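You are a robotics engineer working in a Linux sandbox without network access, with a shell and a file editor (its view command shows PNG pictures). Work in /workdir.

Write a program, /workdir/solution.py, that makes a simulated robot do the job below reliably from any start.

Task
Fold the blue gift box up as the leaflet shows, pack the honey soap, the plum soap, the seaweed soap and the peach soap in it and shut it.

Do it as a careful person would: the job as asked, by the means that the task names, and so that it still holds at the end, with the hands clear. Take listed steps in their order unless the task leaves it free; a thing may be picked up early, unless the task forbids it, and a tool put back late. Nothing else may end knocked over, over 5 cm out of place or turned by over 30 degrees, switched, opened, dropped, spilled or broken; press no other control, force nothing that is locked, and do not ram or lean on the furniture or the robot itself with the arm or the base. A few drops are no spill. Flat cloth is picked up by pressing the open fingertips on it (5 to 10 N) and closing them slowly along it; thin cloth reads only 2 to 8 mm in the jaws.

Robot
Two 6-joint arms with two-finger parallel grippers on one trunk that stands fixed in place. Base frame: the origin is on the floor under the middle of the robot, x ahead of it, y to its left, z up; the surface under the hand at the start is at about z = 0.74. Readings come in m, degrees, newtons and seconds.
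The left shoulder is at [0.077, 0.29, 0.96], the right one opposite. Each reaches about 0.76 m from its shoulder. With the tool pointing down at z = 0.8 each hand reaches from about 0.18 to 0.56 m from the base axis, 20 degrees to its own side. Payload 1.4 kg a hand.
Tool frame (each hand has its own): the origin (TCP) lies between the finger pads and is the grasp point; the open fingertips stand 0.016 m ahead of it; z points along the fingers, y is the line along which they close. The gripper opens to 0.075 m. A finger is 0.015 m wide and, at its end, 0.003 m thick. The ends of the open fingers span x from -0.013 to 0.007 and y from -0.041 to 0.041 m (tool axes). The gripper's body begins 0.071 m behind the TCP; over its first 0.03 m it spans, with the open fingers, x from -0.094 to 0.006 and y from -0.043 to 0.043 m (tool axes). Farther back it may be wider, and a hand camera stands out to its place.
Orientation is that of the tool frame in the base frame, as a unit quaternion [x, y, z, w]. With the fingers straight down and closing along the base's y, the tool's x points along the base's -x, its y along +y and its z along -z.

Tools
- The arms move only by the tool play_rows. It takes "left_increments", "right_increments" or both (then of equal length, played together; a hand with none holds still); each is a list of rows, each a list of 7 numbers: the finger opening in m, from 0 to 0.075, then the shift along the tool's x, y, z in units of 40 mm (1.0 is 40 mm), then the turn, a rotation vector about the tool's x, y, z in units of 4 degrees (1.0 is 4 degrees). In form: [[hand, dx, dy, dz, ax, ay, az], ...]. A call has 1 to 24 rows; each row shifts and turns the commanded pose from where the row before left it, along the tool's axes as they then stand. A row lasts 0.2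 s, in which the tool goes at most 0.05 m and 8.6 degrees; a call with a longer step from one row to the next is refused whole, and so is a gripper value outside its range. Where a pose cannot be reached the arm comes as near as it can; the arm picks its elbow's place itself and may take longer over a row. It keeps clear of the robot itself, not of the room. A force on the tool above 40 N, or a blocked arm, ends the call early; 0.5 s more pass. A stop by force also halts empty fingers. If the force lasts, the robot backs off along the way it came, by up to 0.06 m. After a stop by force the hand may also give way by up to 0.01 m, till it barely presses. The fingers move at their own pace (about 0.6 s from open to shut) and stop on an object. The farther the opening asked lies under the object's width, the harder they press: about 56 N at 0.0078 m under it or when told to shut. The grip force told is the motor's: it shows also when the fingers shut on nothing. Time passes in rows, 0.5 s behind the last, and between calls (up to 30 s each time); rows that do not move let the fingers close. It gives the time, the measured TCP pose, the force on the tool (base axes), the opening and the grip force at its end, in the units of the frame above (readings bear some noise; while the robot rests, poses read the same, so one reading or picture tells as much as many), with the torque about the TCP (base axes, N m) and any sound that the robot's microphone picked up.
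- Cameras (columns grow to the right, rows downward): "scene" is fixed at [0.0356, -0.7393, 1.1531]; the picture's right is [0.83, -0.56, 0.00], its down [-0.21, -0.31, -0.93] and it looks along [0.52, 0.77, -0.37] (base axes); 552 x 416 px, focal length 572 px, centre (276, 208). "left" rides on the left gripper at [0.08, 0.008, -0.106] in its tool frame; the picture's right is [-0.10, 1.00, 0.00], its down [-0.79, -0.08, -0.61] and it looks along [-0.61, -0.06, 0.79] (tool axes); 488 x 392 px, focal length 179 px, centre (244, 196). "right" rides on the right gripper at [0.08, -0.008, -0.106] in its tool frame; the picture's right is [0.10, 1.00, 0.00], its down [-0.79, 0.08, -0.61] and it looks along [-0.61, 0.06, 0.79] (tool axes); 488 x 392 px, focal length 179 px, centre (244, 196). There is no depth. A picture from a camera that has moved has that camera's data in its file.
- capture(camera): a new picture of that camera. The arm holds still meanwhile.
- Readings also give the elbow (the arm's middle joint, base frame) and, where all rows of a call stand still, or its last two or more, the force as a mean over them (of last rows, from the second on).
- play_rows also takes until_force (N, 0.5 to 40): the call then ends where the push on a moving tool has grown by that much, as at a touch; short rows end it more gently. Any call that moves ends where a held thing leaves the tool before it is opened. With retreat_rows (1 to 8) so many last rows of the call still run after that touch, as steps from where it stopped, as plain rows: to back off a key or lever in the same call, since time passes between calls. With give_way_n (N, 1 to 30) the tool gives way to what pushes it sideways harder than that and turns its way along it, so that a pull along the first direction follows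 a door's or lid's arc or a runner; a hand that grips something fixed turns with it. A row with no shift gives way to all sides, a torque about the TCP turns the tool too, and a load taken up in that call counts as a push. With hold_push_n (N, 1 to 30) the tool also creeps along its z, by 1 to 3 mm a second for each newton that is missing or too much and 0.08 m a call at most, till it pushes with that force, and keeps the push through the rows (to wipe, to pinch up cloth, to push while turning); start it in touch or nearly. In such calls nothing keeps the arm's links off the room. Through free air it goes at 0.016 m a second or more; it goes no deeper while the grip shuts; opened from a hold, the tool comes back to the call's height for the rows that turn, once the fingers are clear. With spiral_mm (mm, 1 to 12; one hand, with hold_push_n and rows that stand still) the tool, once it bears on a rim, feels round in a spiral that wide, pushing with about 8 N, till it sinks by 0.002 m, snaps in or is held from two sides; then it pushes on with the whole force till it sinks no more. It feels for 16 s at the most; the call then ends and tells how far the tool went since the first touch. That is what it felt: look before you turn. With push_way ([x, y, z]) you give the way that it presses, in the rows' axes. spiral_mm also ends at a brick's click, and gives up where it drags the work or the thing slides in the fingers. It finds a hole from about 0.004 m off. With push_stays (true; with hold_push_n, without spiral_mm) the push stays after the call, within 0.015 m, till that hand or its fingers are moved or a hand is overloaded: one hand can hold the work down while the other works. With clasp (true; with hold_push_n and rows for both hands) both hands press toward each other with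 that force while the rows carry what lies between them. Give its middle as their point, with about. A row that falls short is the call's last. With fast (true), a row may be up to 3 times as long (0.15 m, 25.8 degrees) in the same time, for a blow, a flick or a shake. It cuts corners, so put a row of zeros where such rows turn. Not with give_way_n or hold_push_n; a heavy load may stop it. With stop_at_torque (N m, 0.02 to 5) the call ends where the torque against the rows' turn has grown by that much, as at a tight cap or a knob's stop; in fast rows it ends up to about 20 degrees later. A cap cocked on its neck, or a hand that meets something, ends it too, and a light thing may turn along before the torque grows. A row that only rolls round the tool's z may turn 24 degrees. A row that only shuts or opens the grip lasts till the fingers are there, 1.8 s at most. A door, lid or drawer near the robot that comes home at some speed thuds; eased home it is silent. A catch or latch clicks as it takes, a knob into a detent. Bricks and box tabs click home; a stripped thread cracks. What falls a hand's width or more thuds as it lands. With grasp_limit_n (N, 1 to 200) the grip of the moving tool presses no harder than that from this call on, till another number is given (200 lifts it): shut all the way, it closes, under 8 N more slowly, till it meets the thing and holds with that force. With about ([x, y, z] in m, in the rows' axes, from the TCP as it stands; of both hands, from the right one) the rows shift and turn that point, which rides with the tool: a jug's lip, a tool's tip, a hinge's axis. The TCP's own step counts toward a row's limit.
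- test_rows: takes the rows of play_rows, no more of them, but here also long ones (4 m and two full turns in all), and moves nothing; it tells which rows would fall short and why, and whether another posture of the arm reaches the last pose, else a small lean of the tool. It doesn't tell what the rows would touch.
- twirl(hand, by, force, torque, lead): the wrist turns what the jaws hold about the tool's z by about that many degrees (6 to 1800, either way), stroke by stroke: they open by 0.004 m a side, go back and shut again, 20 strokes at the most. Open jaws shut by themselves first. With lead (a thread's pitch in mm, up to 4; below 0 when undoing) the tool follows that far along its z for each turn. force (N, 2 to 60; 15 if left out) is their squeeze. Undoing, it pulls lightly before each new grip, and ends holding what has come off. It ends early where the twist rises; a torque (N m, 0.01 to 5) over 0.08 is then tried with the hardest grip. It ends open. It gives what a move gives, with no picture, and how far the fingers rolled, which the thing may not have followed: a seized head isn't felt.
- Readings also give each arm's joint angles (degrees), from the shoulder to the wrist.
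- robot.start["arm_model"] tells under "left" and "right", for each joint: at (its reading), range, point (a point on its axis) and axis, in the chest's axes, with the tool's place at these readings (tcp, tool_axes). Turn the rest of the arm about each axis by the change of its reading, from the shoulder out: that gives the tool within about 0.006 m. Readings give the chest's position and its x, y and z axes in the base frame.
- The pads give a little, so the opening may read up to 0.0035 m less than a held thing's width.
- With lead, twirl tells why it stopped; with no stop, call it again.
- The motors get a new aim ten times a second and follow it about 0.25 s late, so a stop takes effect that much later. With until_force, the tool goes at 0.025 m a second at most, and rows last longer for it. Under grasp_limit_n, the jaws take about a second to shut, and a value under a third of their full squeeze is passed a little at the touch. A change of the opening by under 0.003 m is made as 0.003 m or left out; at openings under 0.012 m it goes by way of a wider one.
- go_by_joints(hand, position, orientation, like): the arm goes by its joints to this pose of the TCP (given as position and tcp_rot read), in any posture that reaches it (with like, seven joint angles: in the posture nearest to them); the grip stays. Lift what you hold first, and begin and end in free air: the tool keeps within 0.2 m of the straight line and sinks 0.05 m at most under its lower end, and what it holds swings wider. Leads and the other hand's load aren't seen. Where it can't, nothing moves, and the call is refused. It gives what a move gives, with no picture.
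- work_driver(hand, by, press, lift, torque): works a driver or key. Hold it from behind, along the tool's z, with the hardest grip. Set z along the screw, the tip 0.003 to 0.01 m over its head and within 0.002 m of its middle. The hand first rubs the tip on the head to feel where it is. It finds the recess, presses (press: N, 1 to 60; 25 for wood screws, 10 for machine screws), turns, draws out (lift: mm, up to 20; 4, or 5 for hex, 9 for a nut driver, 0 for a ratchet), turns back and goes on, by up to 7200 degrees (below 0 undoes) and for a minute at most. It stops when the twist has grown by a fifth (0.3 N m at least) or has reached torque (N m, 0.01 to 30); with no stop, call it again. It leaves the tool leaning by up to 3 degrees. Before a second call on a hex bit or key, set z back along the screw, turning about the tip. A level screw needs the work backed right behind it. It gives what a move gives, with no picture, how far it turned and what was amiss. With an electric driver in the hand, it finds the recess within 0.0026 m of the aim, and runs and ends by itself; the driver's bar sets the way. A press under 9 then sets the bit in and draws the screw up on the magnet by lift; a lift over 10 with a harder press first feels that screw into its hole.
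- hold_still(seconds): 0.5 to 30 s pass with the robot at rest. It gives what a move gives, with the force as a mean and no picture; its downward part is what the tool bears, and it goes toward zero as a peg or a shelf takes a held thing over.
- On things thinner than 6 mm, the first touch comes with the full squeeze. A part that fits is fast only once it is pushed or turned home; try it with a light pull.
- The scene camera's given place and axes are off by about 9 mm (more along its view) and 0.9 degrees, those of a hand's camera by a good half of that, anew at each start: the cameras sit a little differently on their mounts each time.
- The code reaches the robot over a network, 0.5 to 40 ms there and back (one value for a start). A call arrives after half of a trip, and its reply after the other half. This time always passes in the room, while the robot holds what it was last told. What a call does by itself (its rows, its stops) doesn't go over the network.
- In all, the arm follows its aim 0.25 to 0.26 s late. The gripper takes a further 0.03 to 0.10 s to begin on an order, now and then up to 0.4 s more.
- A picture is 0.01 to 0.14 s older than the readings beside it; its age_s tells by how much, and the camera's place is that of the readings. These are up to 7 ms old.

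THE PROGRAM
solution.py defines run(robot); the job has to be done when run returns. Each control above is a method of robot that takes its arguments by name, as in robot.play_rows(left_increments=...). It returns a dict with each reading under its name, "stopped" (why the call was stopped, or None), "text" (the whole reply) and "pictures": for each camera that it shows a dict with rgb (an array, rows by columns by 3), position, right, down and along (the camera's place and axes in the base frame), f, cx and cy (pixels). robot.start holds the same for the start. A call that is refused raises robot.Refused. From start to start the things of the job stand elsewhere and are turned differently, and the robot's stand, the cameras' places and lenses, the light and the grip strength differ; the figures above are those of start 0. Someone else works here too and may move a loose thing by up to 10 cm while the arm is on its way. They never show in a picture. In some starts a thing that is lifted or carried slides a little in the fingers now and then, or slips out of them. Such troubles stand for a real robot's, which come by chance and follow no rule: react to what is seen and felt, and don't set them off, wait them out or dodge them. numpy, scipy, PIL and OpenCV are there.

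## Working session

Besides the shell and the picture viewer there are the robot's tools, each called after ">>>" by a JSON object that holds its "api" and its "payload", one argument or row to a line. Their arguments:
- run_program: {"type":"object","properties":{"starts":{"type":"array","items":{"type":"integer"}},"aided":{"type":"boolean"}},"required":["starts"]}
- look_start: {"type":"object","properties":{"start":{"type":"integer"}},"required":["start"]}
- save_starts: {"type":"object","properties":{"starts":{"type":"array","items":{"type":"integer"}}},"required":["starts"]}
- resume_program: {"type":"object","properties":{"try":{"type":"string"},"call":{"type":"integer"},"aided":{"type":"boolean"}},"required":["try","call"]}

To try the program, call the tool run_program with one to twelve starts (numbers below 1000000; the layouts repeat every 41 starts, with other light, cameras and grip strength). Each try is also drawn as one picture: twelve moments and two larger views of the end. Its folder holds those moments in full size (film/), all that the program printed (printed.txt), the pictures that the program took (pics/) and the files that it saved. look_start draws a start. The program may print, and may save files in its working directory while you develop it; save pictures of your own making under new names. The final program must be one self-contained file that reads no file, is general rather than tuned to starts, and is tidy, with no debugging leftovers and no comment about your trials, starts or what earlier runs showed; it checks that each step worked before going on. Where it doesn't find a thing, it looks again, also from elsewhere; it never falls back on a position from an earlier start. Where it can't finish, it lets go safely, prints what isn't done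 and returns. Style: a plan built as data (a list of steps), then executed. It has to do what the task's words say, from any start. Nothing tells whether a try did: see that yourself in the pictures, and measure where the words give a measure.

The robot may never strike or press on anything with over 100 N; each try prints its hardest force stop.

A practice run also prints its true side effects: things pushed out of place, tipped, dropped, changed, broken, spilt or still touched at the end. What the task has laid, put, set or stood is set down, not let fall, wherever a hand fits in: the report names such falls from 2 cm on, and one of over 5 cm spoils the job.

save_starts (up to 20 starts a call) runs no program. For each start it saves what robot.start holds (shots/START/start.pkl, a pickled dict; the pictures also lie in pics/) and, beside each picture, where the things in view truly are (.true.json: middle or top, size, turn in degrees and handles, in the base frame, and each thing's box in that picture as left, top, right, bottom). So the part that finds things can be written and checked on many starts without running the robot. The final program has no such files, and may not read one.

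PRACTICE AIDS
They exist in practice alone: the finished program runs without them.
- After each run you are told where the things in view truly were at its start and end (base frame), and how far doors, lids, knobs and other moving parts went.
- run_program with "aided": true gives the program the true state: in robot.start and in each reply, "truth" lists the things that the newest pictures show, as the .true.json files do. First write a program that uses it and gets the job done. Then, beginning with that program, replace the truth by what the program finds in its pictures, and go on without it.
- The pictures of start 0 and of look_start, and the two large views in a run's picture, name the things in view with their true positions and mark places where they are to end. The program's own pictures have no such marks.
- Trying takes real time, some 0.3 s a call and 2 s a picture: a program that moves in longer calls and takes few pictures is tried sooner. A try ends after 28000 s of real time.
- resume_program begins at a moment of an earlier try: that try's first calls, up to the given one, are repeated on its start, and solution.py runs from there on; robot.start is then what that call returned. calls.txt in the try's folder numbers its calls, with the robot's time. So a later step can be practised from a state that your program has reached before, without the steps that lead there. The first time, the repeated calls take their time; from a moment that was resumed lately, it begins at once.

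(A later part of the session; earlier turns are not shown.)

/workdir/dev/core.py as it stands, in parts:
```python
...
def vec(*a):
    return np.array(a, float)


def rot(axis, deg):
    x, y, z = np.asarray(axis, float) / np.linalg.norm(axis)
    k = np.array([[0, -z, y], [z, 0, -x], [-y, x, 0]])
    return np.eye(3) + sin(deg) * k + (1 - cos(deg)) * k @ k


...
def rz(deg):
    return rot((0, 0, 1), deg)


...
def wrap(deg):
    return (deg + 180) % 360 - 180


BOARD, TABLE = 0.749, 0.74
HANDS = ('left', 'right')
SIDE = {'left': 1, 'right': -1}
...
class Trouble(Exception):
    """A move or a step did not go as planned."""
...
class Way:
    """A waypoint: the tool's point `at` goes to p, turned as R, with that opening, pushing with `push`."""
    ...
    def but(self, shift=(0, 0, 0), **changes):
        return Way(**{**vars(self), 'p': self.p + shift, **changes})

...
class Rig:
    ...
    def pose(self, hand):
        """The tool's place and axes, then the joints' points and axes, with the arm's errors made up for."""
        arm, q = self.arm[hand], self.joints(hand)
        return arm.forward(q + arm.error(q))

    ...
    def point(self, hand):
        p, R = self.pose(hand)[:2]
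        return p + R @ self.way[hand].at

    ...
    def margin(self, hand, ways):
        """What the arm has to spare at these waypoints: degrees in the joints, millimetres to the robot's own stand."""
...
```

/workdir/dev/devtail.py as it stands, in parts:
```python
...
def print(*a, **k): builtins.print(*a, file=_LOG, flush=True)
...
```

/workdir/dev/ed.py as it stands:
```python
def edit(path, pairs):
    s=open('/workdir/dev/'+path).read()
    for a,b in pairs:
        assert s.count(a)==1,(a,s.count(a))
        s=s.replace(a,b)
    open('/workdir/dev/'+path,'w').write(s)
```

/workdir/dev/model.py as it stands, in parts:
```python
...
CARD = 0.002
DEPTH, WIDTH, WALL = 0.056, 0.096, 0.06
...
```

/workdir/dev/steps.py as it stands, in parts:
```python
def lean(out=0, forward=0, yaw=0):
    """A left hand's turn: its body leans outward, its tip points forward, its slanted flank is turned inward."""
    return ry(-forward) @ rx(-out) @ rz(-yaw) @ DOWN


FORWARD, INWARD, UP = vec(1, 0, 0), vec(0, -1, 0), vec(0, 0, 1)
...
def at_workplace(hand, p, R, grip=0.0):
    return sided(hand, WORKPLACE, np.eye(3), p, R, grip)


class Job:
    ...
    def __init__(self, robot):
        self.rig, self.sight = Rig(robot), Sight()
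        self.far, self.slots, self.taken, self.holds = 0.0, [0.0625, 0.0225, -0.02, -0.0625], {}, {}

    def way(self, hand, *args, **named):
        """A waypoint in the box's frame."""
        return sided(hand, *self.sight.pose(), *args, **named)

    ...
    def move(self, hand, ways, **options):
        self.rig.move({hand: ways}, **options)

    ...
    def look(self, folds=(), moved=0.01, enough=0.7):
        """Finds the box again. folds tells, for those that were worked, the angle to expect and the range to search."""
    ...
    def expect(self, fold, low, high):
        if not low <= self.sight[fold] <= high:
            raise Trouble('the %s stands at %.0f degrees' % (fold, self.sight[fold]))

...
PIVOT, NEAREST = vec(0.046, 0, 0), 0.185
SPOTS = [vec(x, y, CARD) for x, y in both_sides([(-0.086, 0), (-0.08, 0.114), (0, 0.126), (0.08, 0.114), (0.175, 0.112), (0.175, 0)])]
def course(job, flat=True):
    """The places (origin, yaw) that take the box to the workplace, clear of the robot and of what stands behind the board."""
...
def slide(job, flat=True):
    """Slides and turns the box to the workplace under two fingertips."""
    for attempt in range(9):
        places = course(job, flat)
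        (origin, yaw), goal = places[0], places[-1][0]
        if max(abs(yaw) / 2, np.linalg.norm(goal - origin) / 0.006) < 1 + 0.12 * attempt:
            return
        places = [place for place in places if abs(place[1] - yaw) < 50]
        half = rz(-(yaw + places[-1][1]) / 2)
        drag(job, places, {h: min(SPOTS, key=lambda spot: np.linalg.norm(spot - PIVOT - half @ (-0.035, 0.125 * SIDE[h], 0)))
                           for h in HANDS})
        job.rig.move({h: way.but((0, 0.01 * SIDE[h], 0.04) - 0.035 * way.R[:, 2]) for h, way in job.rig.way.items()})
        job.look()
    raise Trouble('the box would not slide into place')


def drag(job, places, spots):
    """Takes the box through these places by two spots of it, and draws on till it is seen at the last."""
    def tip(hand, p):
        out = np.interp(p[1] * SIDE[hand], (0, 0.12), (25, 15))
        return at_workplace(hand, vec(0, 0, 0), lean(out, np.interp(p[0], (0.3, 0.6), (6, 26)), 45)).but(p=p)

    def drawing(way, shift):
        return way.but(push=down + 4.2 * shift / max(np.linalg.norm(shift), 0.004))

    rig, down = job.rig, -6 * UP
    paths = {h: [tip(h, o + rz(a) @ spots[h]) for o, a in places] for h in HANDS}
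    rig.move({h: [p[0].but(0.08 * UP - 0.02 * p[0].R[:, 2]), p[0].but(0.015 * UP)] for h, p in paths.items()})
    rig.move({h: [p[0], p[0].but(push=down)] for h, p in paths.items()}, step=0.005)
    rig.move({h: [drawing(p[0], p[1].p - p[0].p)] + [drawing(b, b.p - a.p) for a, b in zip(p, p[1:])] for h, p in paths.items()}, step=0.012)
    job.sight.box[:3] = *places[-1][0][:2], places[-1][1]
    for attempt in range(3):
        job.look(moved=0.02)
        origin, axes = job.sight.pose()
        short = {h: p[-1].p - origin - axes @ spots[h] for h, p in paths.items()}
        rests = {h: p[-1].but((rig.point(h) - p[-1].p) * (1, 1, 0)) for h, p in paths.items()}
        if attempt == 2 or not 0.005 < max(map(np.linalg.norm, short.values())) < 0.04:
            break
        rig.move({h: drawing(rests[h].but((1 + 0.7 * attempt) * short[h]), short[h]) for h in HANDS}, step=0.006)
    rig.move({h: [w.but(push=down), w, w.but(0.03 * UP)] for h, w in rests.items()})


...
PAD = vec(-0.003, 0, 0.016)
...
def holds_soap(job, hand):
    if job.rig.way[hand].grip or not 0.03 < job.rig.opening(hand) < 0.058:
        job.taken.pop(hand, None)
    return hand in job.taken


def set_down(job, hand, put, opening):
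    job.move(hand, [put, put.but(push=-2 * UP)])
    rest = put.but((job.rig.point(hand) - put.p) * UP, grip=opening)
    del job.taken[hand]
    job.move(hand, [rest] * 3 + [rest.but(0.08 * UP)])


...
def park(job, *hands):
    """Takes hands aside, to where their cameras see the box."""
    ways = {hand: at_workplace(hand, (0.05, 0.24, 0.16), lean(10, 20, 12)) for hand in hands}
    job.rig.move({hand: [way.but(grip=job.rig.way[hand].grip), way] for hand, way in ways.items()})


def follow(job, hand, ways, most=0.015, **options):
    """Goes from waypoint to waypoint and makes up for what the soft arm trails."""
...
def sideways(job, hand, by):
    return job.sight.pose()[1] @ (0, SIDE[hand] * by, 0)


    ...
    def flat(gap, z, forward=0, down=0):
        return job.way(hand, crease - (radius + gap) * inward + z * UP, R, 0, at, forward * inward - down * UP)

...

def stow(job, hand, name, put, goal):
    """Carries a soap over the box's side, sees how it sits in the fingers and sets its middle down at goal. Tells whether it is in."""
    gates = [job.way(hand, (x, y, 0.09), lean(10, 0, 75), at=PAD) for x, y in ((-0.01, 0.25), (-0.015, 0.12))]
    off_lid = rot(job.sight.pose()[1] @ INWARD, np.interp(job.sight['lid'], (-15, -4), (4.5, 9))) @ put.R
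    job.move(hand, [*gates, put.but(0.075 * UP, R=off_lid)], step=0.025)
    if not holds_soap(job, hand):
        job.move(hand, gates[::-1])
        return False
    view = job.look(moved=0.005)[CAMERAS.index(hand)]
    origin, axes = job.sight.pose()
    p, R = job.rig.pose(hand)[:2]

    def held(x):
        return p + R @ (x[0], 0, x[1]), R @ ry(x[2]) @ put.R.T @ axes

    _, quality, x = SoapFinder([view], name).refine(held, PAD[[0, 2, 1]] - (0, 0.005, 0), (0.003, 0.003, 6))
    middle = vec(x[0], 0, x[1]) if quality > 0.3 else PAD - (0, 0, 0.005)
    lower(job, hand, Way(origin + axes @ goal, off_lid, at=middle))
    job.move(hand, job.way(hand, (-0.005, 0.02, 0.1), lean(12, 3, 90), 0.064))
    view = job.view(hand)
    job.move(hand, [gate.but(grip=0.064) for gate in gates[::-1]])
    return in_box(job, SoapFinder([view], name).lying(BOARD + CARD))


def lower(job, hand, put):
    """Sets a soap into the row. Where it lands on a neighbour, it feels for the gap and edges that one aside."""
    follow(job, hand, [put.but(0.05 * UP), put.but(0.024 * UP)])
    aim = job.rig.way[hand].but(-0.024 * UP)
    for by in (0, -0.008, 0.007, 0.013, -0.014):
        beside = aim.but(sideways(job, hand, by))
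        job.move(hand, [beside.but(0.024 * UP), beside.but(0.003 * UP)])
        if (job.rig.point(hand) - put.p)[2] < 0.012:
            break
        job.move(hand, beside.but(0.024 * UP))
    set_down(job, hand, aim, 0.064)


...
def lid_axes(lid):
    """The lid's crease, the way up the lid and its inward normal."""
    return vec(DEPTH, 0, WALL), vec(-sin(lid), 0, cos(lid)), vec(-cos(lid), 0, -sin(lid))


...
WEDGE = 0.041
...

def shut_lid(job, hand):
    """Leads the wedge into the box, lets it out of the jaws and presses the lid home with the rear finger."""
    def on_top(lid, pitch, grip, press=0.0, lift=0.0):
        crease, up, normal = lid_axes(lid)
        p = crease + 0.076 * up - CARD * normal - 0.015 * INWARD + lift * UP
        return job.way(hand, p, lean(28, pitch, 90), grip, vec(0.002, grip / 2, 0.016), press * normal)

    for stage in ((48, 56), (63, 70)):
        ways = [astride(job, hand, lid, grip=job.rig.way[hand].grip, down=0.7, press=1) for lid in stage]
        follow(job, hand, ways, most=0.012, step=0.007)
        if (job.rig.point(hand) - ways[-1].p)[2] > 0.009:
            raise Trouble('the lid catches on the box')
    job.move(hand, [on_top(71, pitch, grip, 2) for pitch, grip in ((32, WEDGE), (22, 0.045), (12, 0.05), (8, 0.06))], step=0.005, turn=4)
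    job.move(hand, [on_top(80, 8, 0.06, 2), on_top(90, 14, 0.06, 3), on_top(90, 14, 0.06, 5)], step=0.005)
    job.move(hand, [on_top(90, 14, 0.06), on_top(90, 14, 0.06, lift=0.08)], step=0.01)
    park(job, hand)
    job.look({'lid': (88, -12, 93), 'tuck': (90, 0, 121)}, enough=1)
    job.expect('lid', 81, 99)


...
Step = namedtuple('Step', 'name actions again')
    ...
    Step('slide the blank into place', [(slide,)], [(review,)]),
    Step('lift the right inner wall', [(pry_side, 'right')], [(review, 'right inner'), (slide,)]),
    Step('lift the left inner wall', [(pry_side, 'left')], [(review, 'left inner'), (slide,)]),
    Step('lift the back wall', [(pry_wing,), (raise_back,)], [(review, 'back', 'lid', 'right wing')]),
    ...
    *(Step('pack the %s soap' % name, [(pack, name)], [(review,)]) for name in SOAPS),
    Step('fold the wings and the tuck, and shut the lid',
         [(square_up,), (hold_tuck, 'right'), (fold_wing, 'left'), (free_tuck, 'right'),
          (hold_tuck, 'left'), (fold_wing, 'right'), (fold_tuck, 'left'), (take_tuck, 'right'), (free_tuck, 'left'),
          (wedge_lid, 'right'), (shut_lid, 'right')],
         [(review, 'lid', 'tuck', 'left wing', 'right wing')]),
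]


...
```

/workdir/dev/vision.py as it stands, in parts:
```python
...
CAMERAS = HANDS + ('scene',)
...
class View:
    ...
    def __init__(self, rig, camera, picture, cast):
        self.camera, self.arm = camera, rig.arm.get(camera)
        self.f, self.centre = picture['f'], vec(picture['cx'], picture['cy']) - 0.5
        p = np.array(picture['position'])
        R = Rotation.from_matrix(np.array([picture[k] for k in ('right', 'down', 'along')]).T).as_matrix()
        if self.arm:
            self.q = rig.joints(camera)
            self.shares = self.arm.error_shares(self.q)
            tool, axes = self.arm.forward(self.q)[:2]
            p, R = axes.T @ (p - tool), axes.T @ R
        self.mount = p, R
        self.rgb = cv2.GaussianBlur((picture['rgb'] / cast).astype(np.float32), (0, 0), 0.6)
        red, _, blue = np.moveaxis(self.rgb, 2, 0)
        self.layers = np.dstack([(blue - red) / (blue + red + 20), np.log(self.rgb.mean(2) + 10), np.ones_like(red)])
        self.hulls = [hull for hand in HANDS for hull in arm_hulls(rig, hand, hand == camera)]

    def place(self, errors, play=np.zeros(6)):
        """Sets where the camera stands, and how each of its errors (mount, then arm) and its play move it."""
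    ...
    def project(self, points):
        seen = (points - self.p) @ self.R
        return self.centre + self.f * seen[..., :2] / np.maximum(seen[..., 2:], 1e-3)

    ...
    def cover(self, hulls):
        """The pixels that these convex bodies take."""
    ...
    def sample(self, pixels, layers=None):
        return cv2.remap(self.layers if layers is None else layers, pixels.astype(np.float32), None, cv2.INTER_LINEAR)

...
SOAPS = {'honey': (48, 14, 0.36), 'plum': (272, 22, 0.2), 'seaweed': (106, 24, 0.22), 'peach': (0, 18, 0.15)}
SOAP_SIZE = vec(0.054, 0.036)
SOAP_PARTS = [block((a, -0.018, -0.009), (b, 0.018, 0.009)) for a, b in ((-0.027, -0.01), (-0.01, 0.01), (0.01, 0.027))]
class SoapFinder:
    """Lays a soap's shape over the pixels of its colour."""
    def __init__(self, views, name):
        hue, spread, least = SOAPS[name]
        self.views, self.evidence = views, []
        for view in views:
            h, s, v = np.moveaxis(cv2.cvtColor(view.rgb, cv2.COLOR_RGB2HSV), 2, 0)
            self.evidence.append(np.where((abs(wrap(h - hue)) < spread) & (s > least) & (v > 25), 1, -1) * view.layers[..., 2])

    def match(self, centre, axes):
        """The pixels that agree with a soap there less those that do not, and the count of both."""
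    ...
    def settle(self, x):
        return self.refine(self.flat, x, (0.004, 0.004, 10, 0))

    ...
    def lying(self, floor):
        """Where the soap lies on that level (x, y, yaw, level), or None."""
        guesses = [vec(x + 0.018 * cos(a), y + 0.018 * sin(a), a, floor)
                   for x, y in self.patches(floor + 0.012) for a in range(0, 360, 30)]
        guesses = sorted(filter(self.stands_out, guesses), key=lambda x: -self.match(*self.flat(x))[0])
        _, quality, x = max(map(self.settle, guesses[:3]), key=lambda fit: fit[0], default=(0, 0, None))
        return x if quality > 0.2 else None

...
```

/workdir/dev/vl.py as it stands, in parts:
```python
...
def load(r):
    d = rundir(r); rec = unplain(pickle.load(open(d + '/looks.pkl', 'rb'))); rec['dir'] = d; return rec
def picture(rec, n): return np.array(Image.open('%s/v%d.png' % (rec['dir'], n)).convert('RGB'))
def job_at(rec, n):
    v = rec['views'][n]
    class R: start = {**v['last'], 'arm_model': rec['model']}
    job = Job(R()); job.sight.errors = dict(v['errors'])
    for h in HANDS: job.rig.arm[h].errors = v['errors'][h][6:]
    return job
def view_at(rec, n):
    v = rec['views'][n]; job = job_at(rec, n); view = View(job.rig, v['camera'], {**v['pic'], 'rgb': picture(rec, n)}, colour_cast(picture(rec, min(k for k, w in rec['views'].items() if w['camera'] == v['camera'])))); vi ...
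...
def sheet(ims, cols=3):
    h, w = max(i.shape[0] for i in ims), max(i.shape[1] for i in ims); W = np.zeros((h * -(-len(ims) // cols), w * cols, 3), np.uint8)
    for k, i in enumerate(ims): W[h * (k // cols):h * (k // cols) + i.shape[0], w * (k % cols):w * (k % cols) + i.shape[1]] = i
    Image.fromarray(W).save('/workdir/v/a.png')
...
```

```bash
cd /workdir/dev; python - <<'E'
from ed import edit
edit('steps.py',[
('''        places = [place for place in places if abs(place[1] - yaw) < 50]
        half = rz(-(yaw + places[-1][1]) / 2)
        drag(job, places, {h: min(SPOTS, key=lambda spot: np.linalg.norm(spot - PIVOT - half @ (-0.035, 0.125 * SIDE[h], 0)))
                           for h in HANDS})
''','''        drag(job, [place for place in places if abs(place[1] - yaw) < 50])
'''),
('''def drag(job, places, spots):
    """Takes the box through these places by two spots of it, and draws on till it is seen at the last."""
    def tip(hand, p):
        out = np.interp(p[1] * SIDE[hand], (0, 0.12), (25, 15))
        return at_workplace(hand, vec(0, 0, 0), lean(out, np.interp(p[0], (0.3, 0.6), (6, 26)), 45)).but(p=p)

    def drawing(way, shift):
        return way.but(push=down + 4.2 * shift / max(np.linalg.norm(shift), 0.004))

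    rig, down = job.rig, -6 * UP
    paths = {h: [tip(h, o + rz(a) @ spots[h]) for o, a in places] for h in HANDS}
''','''def drag(job, places):
    """Takes the box through these places by two spots of it, and draws on till it is seen at the last."""
    def tip(hand, p):
        out = np.interp(p[1] * SIDE[hand], (0, 0.12), (25, 15))
        return at_workplace(hand, vec(0, 0, 0), lean(out, np.interp(p[0], (0.3, 0.6), (6, 26)), 45)).but(p=p)

    def path(hand, spot):
        return [tip(hand, origin + rz(yaw) @ spot) for origin, yaw in places]

    def best_spot(hand):
        ideal = PIVOT + rz(-(first + last) / 2) @ (-0.035, 0.125 * SIDE[hand], 0)
        return min(SPOTS, key=lambda spot: np.linalg.norm(spot - ideal) + 0.1 * (rig.margin(hand, path(hand, spot)) < 0))

    def drawing(way, shift):
        return way.but(push=down + (1.26 + 0.49 * force) * shift / max(np.linalg.norm(shift), 0.004))

    rig, first, last = job.rig, places[0][1], places[-1][1]
    force, spots = np.interp(abs(last - first), (12, 35), (6, 14)), {h: best_spot(h) for h in HANDS}
    down, paths = -force * UP, {h: path(h, spots[h]) for h in HANDS}
'''),
('''    del job.taken[hand]
''','''    job.taken.pop(hand, None)
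'''),
('''def stow(job, hand, name, put, goal):
    """Carries a soap over the box's side, sees how it sits in the fingers and sets its middle down at goal. Tells whether it is in."""
    gates = [job.way(hand, (x, y, 0.09), lean(10, 0, 75), at=PAD) for x, y in ((-0.01, 0.25), (-0.015, 0.12))]
    off_lid = rot(job.sight.pose()[1] @ INWARD, np.interp(job.sight['lid'], (-15, -4), (4.5, 9))) @ put.R
    job.move(hand, [*gates, put.but(0.075 * UP, R=off_lid)], step=0.025)
    if not holds_soap(job, hand):
        job.move(hand, gates[::-1])
        return False
''','''LOOSE = 0.064


def way_in(job, hand, grip=LOOSE):
    """The way in over the box's side, clear of the lid, to where the hand's camera sees the floor."""
    return [*(job.way(hand, (x, y, 0.09), lean(10, 0, 75), grip, PAD) for x, y in ((-0.01, 0.25), (-0.015, 0.12))),
            job.way(hand, (-0.005, 0.02, 0.1), lean(12, 3, 90), grip)]


def off_lid(job, way):
    return way.but(R=rot(job.sight.pose()[1] @ INWARD, np.interp(job.sight['lid'], (-15, -4), (4.5, 9))) @ way.R)


def stow(job, hand, name, put, goal):
    """Carries a soap over the box's side, sees how it sits in the fingers and sets its middle down at goal. Tells whether it is in."""
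    job.move(hand, [*way_in(job, hand, 0)[:2], off_lid(job, put).but(0.075 * UP)], step=0.025)
    if not holds_soap(job, hand):
        job.move(hand, way_in(job, hand, 0)[1::-1])
        return False
'''),
('''    lower(job, hand, Way(origin + axes @ goal, off_lid, at=middle))
    job.move(hand, job.way(hand, (-0.005, 0.02, 0.1), lean(12, 3, 90), 0.064))
    view = job.view(hand)
    job.move(hand, [gate.but(grip=0.064) for gate in gates[::-1]])
''','''    lower(job, hand, off_lid(job, put).but(p=origin + axes @ goal, at=middle))
    job.move(hand, way_in(job, hand)[2])
    view = job.view(hand)
    job.move(hand, way_in(job, hand)[1::-1])
'''),
('''    set_down(job, hand, aim, 0.064)
''','''    set_down(job, hand, aim, LOOSE)


SOAP_TOPS = np.dstack(np.meshgrid(np.arange(-DEPTH, DEPTH, 0.001), np.arange(0, WIDTH, 0.0005), CARD + 0.018, indexing='ij'))


def row_end(job, hand):
    """Looks how far out the packed soaps reach on this hand's side, and how far back the last of them lies."""
    view, ends = job.look(moved=0.005)[CAMERAS.index(hand)], [(0, 0)]
    origin, axes = job.sight.pose()
    pixels = view.project(origin + SOAP_TOPS * (1, SIDE[hand], 1) @ axes.T)
    for name in SOAPS:
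        top = view.sample(pixels, SoapFinder([view], name).evidence[0]) > 0
        top = cv2.morphologyEx(top.astype(np.uint8), cv2.MORPH_OPEN, np.ones((5, 21)))
        edge = np.array([line[hits.argmax()] for line, hits in zip(SOAP_TOPS, top) if hits.any()])
        if len(edge) > 22:
            ends.append((np.percentile(edge[:, 1], 80) + SOAP_SIZE[1], edge[:, 0].mean()))
    return max(ends)


def clear_side(job, hand):
    """Moves the row's last soap inward, if the lid's wing would land on it."""
    job.move(hand, way_in(job, hand))
    for most in (0.086, 0.0865, 0.087, 0.088):
        end, x = row_end(job, hand)
        if end < most:
            return job.move(hand, way_in(job, hand)[1::-1])
        take = off_lid(job, job.way(hand, (x, 0.063, CARD + 0.005), lean(5, 0, 90), LOOSE + 0.004, PAD))
        follow(job, hand, [take.but(z * UP) for z in (0.075, 0.03, 0)])
        job.move(hand, [job.rig.way[hand].but(grip=0)] * 6, squeeze=15)
        lifted = take.but(p=job.rig.point(hand) + 0.007 * UP, grip=0)
        follow(job, hand, [lifted] + [lifted.but(sideways(job, hand, 0.081 - end))] * 2)
        set_down(job, hand, job.rig.way[hand].but(-0.01 * UP), LOOSE)
        job.move(hand, way_in(job, hand)[2])
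    raise Trouble('a soap lies in the way of the %s wing' % hand)
'''),
('''def shut_lid(job, hand):
    """Leads the wedge into the box, lets it out of the jaws and presses the lid home with the rear finger."""
    def on_top(lid, pitch, grip, press=0.0, lift=0.0):
        crease, up, normal = lid_axes(lid)
        p = crease + 0.076 * up - CARD * normal - 0.015 * INWARD + lift * UP
        return job.way(hand, p, lean(28, pitch, 90), grip, vec(0.002, grip / 2, 0.016), press * normal)

''','''def on_lid(job, hand, lid=90, pitch=14, grip=0.06, press=0.0):
    crease, up, normal = lid_axes(lid)
    p = crease + 0.076 * up - CARD * normal - 0.015 * INWARD
    return job.way(hand, p, lean(28, pitch, 90), grip, vec(0.002, grip / 2, 0.016), press * normal)


def press_home(job, hand, force):
    job.move(hand, [on_lid(job, hand, 80, 8, press=2), on_lid(job, hand, press=3), on_lid(job, hand, press=force)], step=0.005)
    job.move(hand, [on_lid(job, hand), on_lid(job, hand).but(0.08 * UP)], step=0.01)
    park(job, hand)
    job.look({'lid': (88, -12, 93), 'tuck': (90, 0, 121)}, enough=1)


def shut_lid(job, hand):
    """Leads the wedge into the box, lets it out of the jaws and presses the lid home with the rear finger."""
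'''),
('''    job.move(hand, [on_top(71, pitch, grip, 2) for pitch, grip in ((32, WEDGE), (22, 0.045), (12, 0.05), (8, 0.06))], step=0.005, turn=4)
    job.move(hand, [on_top(80, 8, 0.06, 2), on_top(90, 14, 0.06, 3), on_top(90, 14, 0.06, 5)], step=0.005)
    job.move(hand, [on_top(90, 14, 0.06), on_top(90, 14, 0.06, lift=0.08)], step=0.01)
    park(job, hand)
    job.look({'lid': (88, -12, 93), 'tuck': (90, 0, 121)}, enough=1)
    job.expect('lid', 81, 99)
''','''    job.move(hand, [on_lid(job, hand, 71, pitch, grip, 2) for pitch, grip in ((32, WEDGE), (22, 0.045), (12, 0.05), (8, 0.06))],
             step=0.005, turn=4)
    press_home(job, hand, 5)
    job.expect('lid', 62, 99)


def check_lid(job, hand):
    """Presses the lid again if it does not look level."""
    if job.sight['lid'] < 85:
        job.move(hand, on_lid(job, hand).but(0.06 * UP))
        press_home(job, hand, 9)
    job.expect('lid', 82, 99)
'''),
('''    Step('fold the wings and the tuck, and shut the lid',
''','''    Step('leave room for the wings', [(clear_side, 'right'), (clear_side, 'left')], [(review,)]),
    Step('fold the wings and the tuck, and shut the lid',
'''),
('''         [(review, 'lid', 'tuck', 'left wing', 'right wing')]),
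''','''         [(review, 'lid', 'tuck', 'left wing', 'right wing')]),
    Step('press the lid home', [(check_lid, 'right')], [(review, 'lid')]),
'''),
("[(review, 'right inner'), (slide,)]","[(review, 'right inner'), (make_room, 'right'), (slide,)]"),
("[(review, 'left inner'), (slide,)]","[(review, 'left inner'), (make_room, 'left'), (slide,)]"),
("[0.0625, 0.0225, -0.02, -0.0625]","[0.062, 0.022, -0.02, -0.062]"),
])
E
cd ..; python - <<'E'
exec(open('/workdir/dev/vl.py').read())
rec=load('114_start37/'); job=job_at(rec,max(rec['views'])); job.far=.66; rig=job.rig
def tip(hand, p):
    out = np.interp(p[1] * SIDE[hand], (0, 0.12), (25, 15))
    return at_workplace(hand, vec(0, 0, 0), lean(out, np.interp(p[0], (0.3, 0.6), (6, 26)), 45)).but(p=p)
for b in [(.41,.054,95),(.349,.041,82),(.33,.04,90),(.33,.041,71),(.3,.04,70),(.364,.008,23),(.3,0,20),(.344,-.06,0),(.33,.06,0),(.385,0,3),(.5,0,178),(.45,0,130),(.41,-.05,-95),(.41,.14,-90),(.41,-.14,90)]:
    job.sight.box[:3]=b; places=course(job); places=[p for p in places if abs(p[1]-b[2])<50]; first,last=places[0][1],places[-1][1]; s=''
    for h in HANDS:
        ideal = PIVOT + rz(-(first + last) / 2) @ (-0.035, 0.125 * SIDE[h], 0)
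        s+=' | '+' '.join('(%d,%d)d%d m%d'%(*sp[:2]*1000,np.linalg.norm(sp-ideal)*1000,rig.margin(h,[tip(h,o+rz(a)@sp) for o,a in places])) for sp in sorted(SPOTS,key=lambda sp:np.linalg.norm(sp-ideal))[:3])
    print(b,s)
E
```

```text
(0.41, 0.054, 95)  | (175,112)d44 m19 (175,0)d76 m53 (175,0)d76 m53 | (-86,0)d7 m55 (-86,0)d7 m55 (-80,-114)d107 m63
(0.349, 0.041, 82)  | (175,112)d43 m0 (80,114)d59 m-15 (175,0)d101 m50 | (-86,0)d33 m29 (-86,0)d33 m29 (-80,-114)d81 m54
(0.33, 0.04, 90)  | (175,112)d41 m-45 (80,114)d76 m-45 (175,0)d84 m42 | (-86,0)d15 m53 (-86,0)d15 m53 (-80,-114)d98 m60
(0.33, 0.041, 71)  | (80,114)d34 m-14 (175,112)d60 m17 (0,126)d115 m-50 | (-80,-114)d56 m48 (-86,0)d61 m18 (-86,0)d61 m18
(0.3, 0.04, 70)  | (80,114)d33 m-42 (175,112)d62 m-8 (0,126)d113 m-52 | (-80,-114)d54 m46 (-86,0)d62 m8 (-86,0)d62 m8
(0.364, 0.008, 23)  | (0,126)d36 m48 (80,114)d46 m59 (-80,114)d117 m-16 | (0,-126)d16 m56 (-80,-114)d66 m37 (80,-114)d93 m73
(0.3, 0, 20)  | (0,126)d33 m-6 (80,114)d49 m50 (-80,114)d114 m-50 | (0,-126)d13 m51 (-80,-114)d69 m0 (80,-114)d90 m66
(0.344, -0.06, 0)  | (0,126)d11 m57 (80,114)d69 m71 (-80,114)d91 m1 | (0,-126)d11 m44 (80,-114)d69 m60 (-80,-114)d91 m0
(0.33, 0.06, 0)  | (0,126)d11 m44 (80,114)d69 m59 (-80,114)d91 m-13 | (0,-126)d11 m53 (80,-114)d69 m68 (-80,-114)d91 m-12
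(0.385, 0, 3)  | (0,126)d14 m58 (80,114)d66 m71 (-80,114)d95 m33 | (0,-126)d8 m56 (80,-114)d72 m73 (-80,-114)d88 m37
(0.5, 0, 178)  | (175,-112)d48 m51 (80,-114)d49 m67 (175,0)d111 m55 | (0,126)d29 m57 (80,114)d53 m54 (-80,114)d109 m62
(0.45, 0, 130)  | (175,0)d2 m50 (175,0)d2 m50 (175,112)d111 m-10 | (-80,114)d49 m29 (-86,0)d70 m62 (-86,0)d70 m62
(0.41, -0.05, -95)  | (-86,0)d7 m57 (-86,0)d7 m57 (-80,114)d107 m62 | (175,-112)d44 m19 (175,0)d76 m51 (175,0)d76 m51
(0.41, 0.14, -90)  | (-86,0)d15 m48 (-86,0)d15 m48 (-80,114)d98 m57 | (175,-112)d41 m35 (80,-114)d76 m34 (175,0)d84 m67
(0.41, -0.14, 90)  | (175,112)d41 m35 (80,114)d76 m34 (175,0)d84 m66 | (-86,0)d15 m46 (-86,0)d15 m46 (-80,-114)d98 m55
```

```bash
cd /workdir/dev; python - <<'E'
from ed import edit
edit('steps.py',[("+ 0.1 * (rig.margin(hand, path(hand, spot)) < 0))","+ 0.01 * max(0, 5 - rig.margin(hand, path(hand, spot))))")])
E
cd ..; ls runs | grep -E '^11[4-7]'; python dev/soaptest.py 114; ls runs/113_start35/pics | grep png | sed -n 18,45p | tr '\n' ' '
```

```text
114_start35
114_start37
114_start38
115_start37
116_start37
117_start32
114_start35 0.4s n5 0.007 49:peach missed [0.346, -0.228]
114_start37 0.5s n10 0.016 
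114_start38 0.4s n9 0.010 
024_right.png 026_left.png 027_right.png 030_left.png 032_left.png 034_left.png 037_left.png 048_left.png 051_left.png 053_left.png 057_right.png 059_right.png 061_right.png 068_left.png 069_right.png 070_scene.png 073_left.png 074_right.png 075_scene.png 080_left.png 081_right.png 082_scene.png 084_left.png 085_right.png 086_scene.png 088_left.png 089_right.png 090_scene.png 
```

```bash
cd /workdir; python - <<'E'
exec(open('/workdir/dev/vl.py').read())
rec=load('114_start35/'); ims=[]; ev=[]
for n in (49,51,53):
    v=view_at(rec,n); t=rec['views'][n]['T']['peach soap']; c=v.project(vec(*t['centre'])).round().astype(int)
    F=SoapFinder([v],'peach'); print(n,F.match(vec(*t['centre']),rz(t['yaw'])), F.settle(vec(*t['centre'][:2],t['yaw'],BOARD))[:2], F.lying(BOARD))
    ims.append(picture(rec,n)); ev.append(np.dstack([(F.evidence[0]+1)*127]*3).astype(np.uint8))
sheet(ims+ev)
E
```

```text
49 [0. 0.] (np.float64(0.0), np.float64(0.0)) None
51 [-1326.  1732.] (np.float64(-1121.0), np.float64(-0.6724655068986203)) None
53 [151. 669.] (np.float64(457.0), np.float64(0.687218045112782)) [  0.353  -0.221 338.7     0.749]
```

View /workdir/v/a.png

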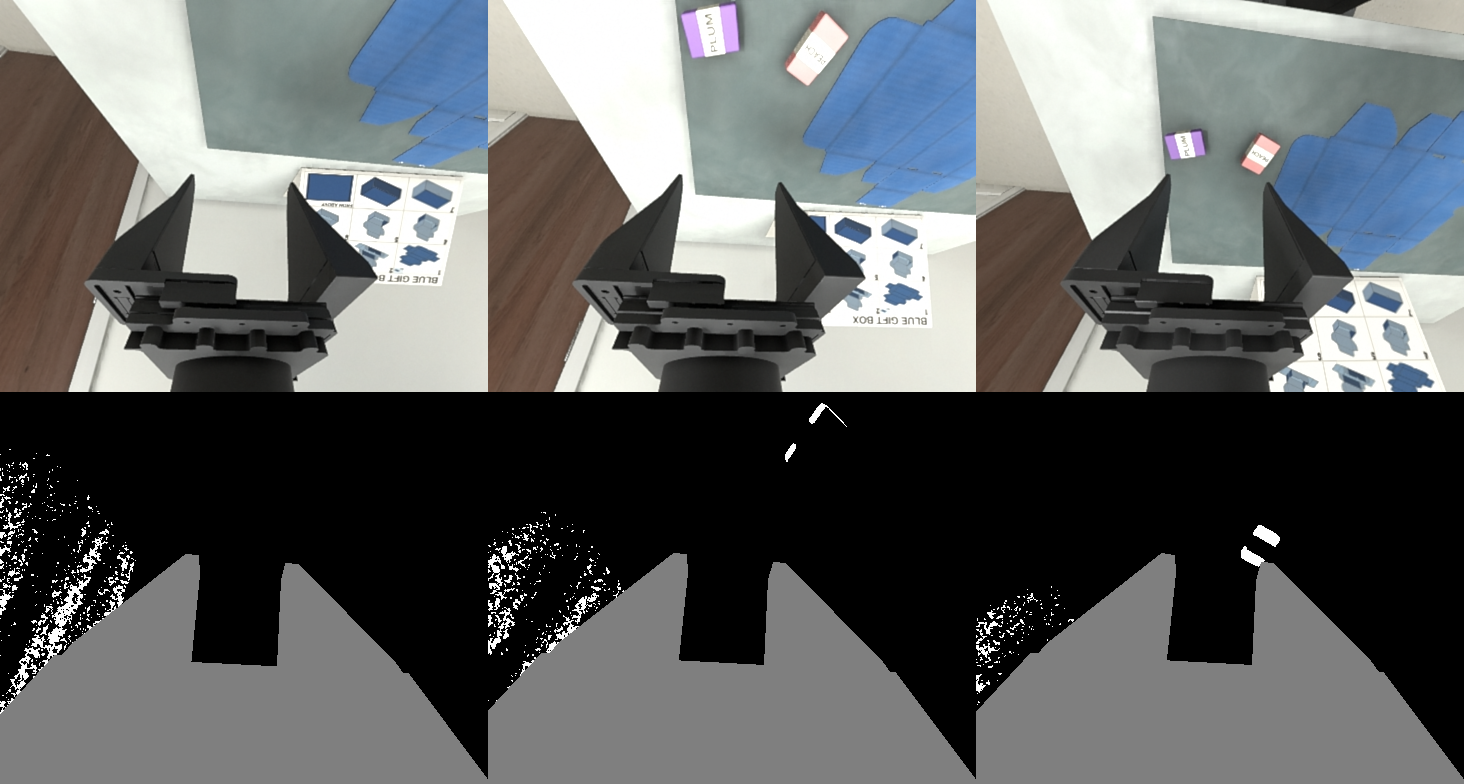

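```bash
cd /workdir; cat > dev/glare.py <<'E'
import os; os.environ['OMP_NUM_THREADS']='1'; os.environ['OPENBLAS_NUM_THREADS']='1'
exec(open('/workdir/dev/vl.py').read()); from multiprocessing import Pool; import time
cv2.setNumThreads(0)
def one(d):
    try: rec=load(os.path.basename(d)+'/')
    except Exception: return []
    out=[]
    for m,who in re.findall(r'm#(\d+) (look_for_soaps|pick)',open(d+'/log.txt').read()):
        n=int(m)+1
        if n not in rec['views']: continue
        v=view_at(rec,n); raw=picture(rec,n)
        for name in SOAPS:
            t=rec['views'][n]['T'].get(name+' soap')
            if t is None or t['n']!=n or abs(t['centre'][1])<.12: continue
            F=SoapFinder([v],name); c=vec(*t['centre'])
            if F.match(c,rz(t['yaw']))[1]<500: continue
            s,q,x=F.settle(vec(*c[:2],t['yaw'],c[2]-.009))
            mask=v.cover([F.flat(x)[0]+.7*(SOAP_PARTS[k]+(.008*(k-1),0,0))@rz(x[2]).T for k in (0,2)])
            if not mask.any(): continue
            out.append((q,os.path.basename(d),n,who,name,(raw[mask].max(1)>=250).mean().round(2),np.median(raw[mask],0),np.median(cv2.cvtColor(v.rgb,cv2.COLOR_RGB2HSV)[mask],0).round(2),round(1000*np.linalg.norm(x[:2]-c[:2])),round(wrap(2*(x[2]-t['yaw']))/2)))
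    return out
with Pool() as p: R=sum(p.map(one,sorted(glob.glob('/workdir/runs/%s*'%sys.argv[1]))),[])
print(len(R), {k:(sum(r[4]==k for r in R),sum(r[4]==k and r[5]>.5 for r in R)) for k in SOAPS})
for r in sorted([r for r in R if r[5]>.2],key=lambda r:r[0])[:14]: print('%.2f'%r[0],*r[1:])
print()
for r in sorted([r for r in R if r[5]<=.2],key=lambda r:r[0])[:8]: print('%.2f'%r[0],*r[1:])
E
time python dev/glare.py 1
```

```text
2049 {'honey': (388, np.int64(74)), 'plum': (433, np.int64(1)), 'seaweed': (611, np.int64(0)), 'peach': (617, np.int64(103))}
-0.67 114_start35 51 look_for_soaps peach 0.65 [255. 245. 238.] [344.48   0.05 253.18] 6 -5
-0.50 102_start916 425 look_for_soaps peach 0.91 [255. 215. 212.] [354.05   0.13 248.63] 5 0
0.17 108_start2890 409 look_for_soaps peach 0.77 [254. 217. 211.] [356.92   0.16 254.74] 9 0
0.39 108_start2554 354 look_for_soaps seaweed 0.22 [151. 212. 128.] [107.53   0.34 206.35] 5 0
0.40 112_start2554 354 look_for_soaps seaweed 0.22 [146. 207. 125.] [106.97   0.35 201.09] 4 2
0.41 108_start2554 46 look_for_soaps seaweed 0.21 [143. 203. 121.] [107.51   0.35 197.08] 5 -5
0.41 108_start2554 31 look_for_soaps seaweed 0.28 [154. 219. 131.] [107.37   0.35 212.33] 4 0
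0.43 108_start2554 391 look_for_soaps seaweed 0.29 [158. 225. 134.] [107.61   0.35 218.4 ] 3 -2
0.44 112_start2554 402 look_for_soaps seaweed 0.29 [164. 232. 139.] [106.95   0.35 225.01] 5 -2
0.46 101_start124 346 look_for_soaps peach 0.76 [254. 205. 201.] [356.04   0.19 250.95] 7 -2
0.47 101_start333 364 look_for_soaps seaweed 0.21 [154. 207. 127.] [106.79   0.34 203.6 ] 1 0
0.49 101_start333 31 look_for_soaps seaweed 0.21 [151. 204. 124.] [106.83   0.35 200.55] 3 0
0.49 101_start379 351 look_for_soaps honey 0.82 [255. 249. 106.] [ 58.61   0.54 246.  ] 12 0
0.49 108_start2554 352 look_for_soaps seaweed 0.26 [161. 228. 136.] [107.72   0.36 221.82] 6 0

-0.39 108_start2386 55 pick peach 0.0 [157. 137. 124.] [ 44.92   0.09 154.8 ] 6 -10
-0.27 108_start2386 64 look_for_soaps peach 0.0 [90. 92. 83.] [163.45   0.13  93.1 ] 22 -30
-0.17 101_start124 374 pick seaweed 0.0 [ 88. 101.  92.] [179.09   0.12 101.26] 24 5
-0.06 108_start2386 421 pick peach 0.0 [67. 75. 68.] [161.14   0.12  71.85] 21 -12
0.07 108_start2386 369 pick peach 0.0 [157. 113. 103.] [163.24   0.29 150.89] 25 -4
0.18 101_start124 372 look_for_soaps seaweed 0.0 [ 97. 109. 101.] [159.03   0.13 109.75] 24 0
0.19 101_start124 31 look_for_soaps seaweed 0.0 [106. 119. 113.] [129.33   0.12 118.92] 20 -18
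0.39 102_start289 414 look_for_soaps seaweed 0.17 [135. 186. 113.] [106.81   0.35 184.12] 4 0
real	0m57.165s
user	1m49.773s
sys	0m1.449s
```

```bash
cd /workdir; python dev/soaptest.py 10[0125] > /tmp/before.txt 2>&1; python dev/soaptest.py 108 >> /tmp/before.txt; cd dev; python - <<'E'
from ed import edit
edit('vision.py',[
('''        red, _, blue = np.moveaxis(self.rgb, 2, 0)
''','''        self.glare, self.tinted = picture['rgb'].max(2) > 247, np.ptp(picture['rgb'], axis=2) > 10
        red, _, blue = np.moveaxis(self.rgb, 2, 0)
'''),
('''            self.evidence.append(np.where((abs(wrap(h - hue)) < spread) & (s > least) & (v > 25), 1, -1) * view.layers[..., 2])
''','''            plain = (abs(wrap(h - hue)) < spread) & (s > least) & (v > 25)
            washed_out = view.glare & view.tinted & (abs(wrap(h - hue)) < spread + 10) & (s > 0.3 * least)
            self.evidence.append(np.where(plain | washed_out, 1, 0.7 * view.glare - 1) * view.layers[..., 2])
''')])
E
cd ..; python dev/soaptest.py 10[0125] > /tmp/after.txt 2>&1; python dev/soaptest.py 108 >> /tmp/after.txt; python dev/soaptest.py 114; grep -E 'false|missed|off|Error' /tmp/before.txt | cut -c1-200; echo; grep -E 'false|missed|off|Error' /tmp/after.txt | cut -c1-200;  python dev/glare.py 1 | head -9; python dev/rowtest.py 1 | head -5
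```

```text
114_start35 0.4s n6 0.007 
114_start37 0.5s n10 0.016 
114_start38 0.5s n9 0.010 
100_start0 0.5s n20 0.014 350:peach off [ 0.5   -0.297]/[0.56, -0.284]  398:peach off [ 0.498 -0.292]/[0.56, -0.284]
102_start916 0.4s n17 0.010 421:peach missed [0.26, -0.347]
105_start1212 0.5s n22 0.012 321:peach off [ 0.509 -0.291]/[0.566, -0.271]  369:peach off [ 0.512 -0.318]/[0.566, -0.271]
108_start2386 0.5s n22 0.023 49:peach off [ 0.579 -0.242]/[0.596, -0.22]  64:peach off [ 0.579 -0.242]/[0.596, -0.22]  363:plum off [ 0.47  -0.306]/[0.489, -0.29]

100_start0 0.6s n20 0.013 350:peach off [ 0.5   -0.297]/[0.56, -0.284]  398:peach off [ 0.498 -0.292]/[0.56, -0.284]
105_start1212 0.6s n21 0.012 321:peach off [ 0.509 -0.291]/[0.566, -0.271]
108_start2386 0.5s n22 0.023 49:peach off [ 0.579 -0.242]/[0.596, -0.22]  64:peach off [ 0.579 -0.242]/[0.596, -0.22]  363:plum off [ 0.47  -0.306]/[0.489, -0.29]
2016 {'honey': (385, np.int64(74)), 'plum': (429, np.int64(1)), 'seaweed': (603, np.int64(0)), 'peach': (599, np.int64(99))}
0.46 108_start2554 46 look_for_soaps seaweed 0.24 [143. 203. 121.] [107.68   0.35 197.26] 4 0
0.48 114_start35 51 look_for_soaps peach 0.92 [255. 246. 239.] [346.57   0.05 253.59] 9 0
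0.48 108_start2554 31 look_for_soaps seaweed 0.26 [155. 219. 132.] [107.28   0.34 212.47] 6 0
0.49 112_start2554 354 look_for_soaps seaweed 0.21 [146. 208. 124.] [106.82   0.35 201.28] 4 -1
0.49 108_start2554 441 look_for_soaps seaweed 0.22 [144. 204. 122.] [107.73   0.35 198.8 ] 3 -5
0.51 108_start2554 354 look_for_soaps seaweed 0.23 [151. 213. 129.] [107.54   0.34 206.48] 5 -2
0.52 108_start2554 391 look_for_soaps seaweed 0.27 [159.  225.  134.5] [107.57   0.35 218.26] 4 -5
0.52 108_start2890 409 look_for_soaps peach 0.77 [254. 217. 211.] [356.66   0.16 254.78] 8 -5
234
[[67.456 72.167 77.185 80.032 83.94  86.467 86.914]
 [-0.897 -0.503  0.065  1.455  2.492  4.169  4.727]
 [-1.962 -1.335 -0.738  0.13   1.017  1.81   2.129]
 [69.5   72.831 78.59  81.5   85.07  87.868 91.1  ]]
```

```bash
cd /workdir; python dev/mk.py stop=4
```

```text
(no output)
```

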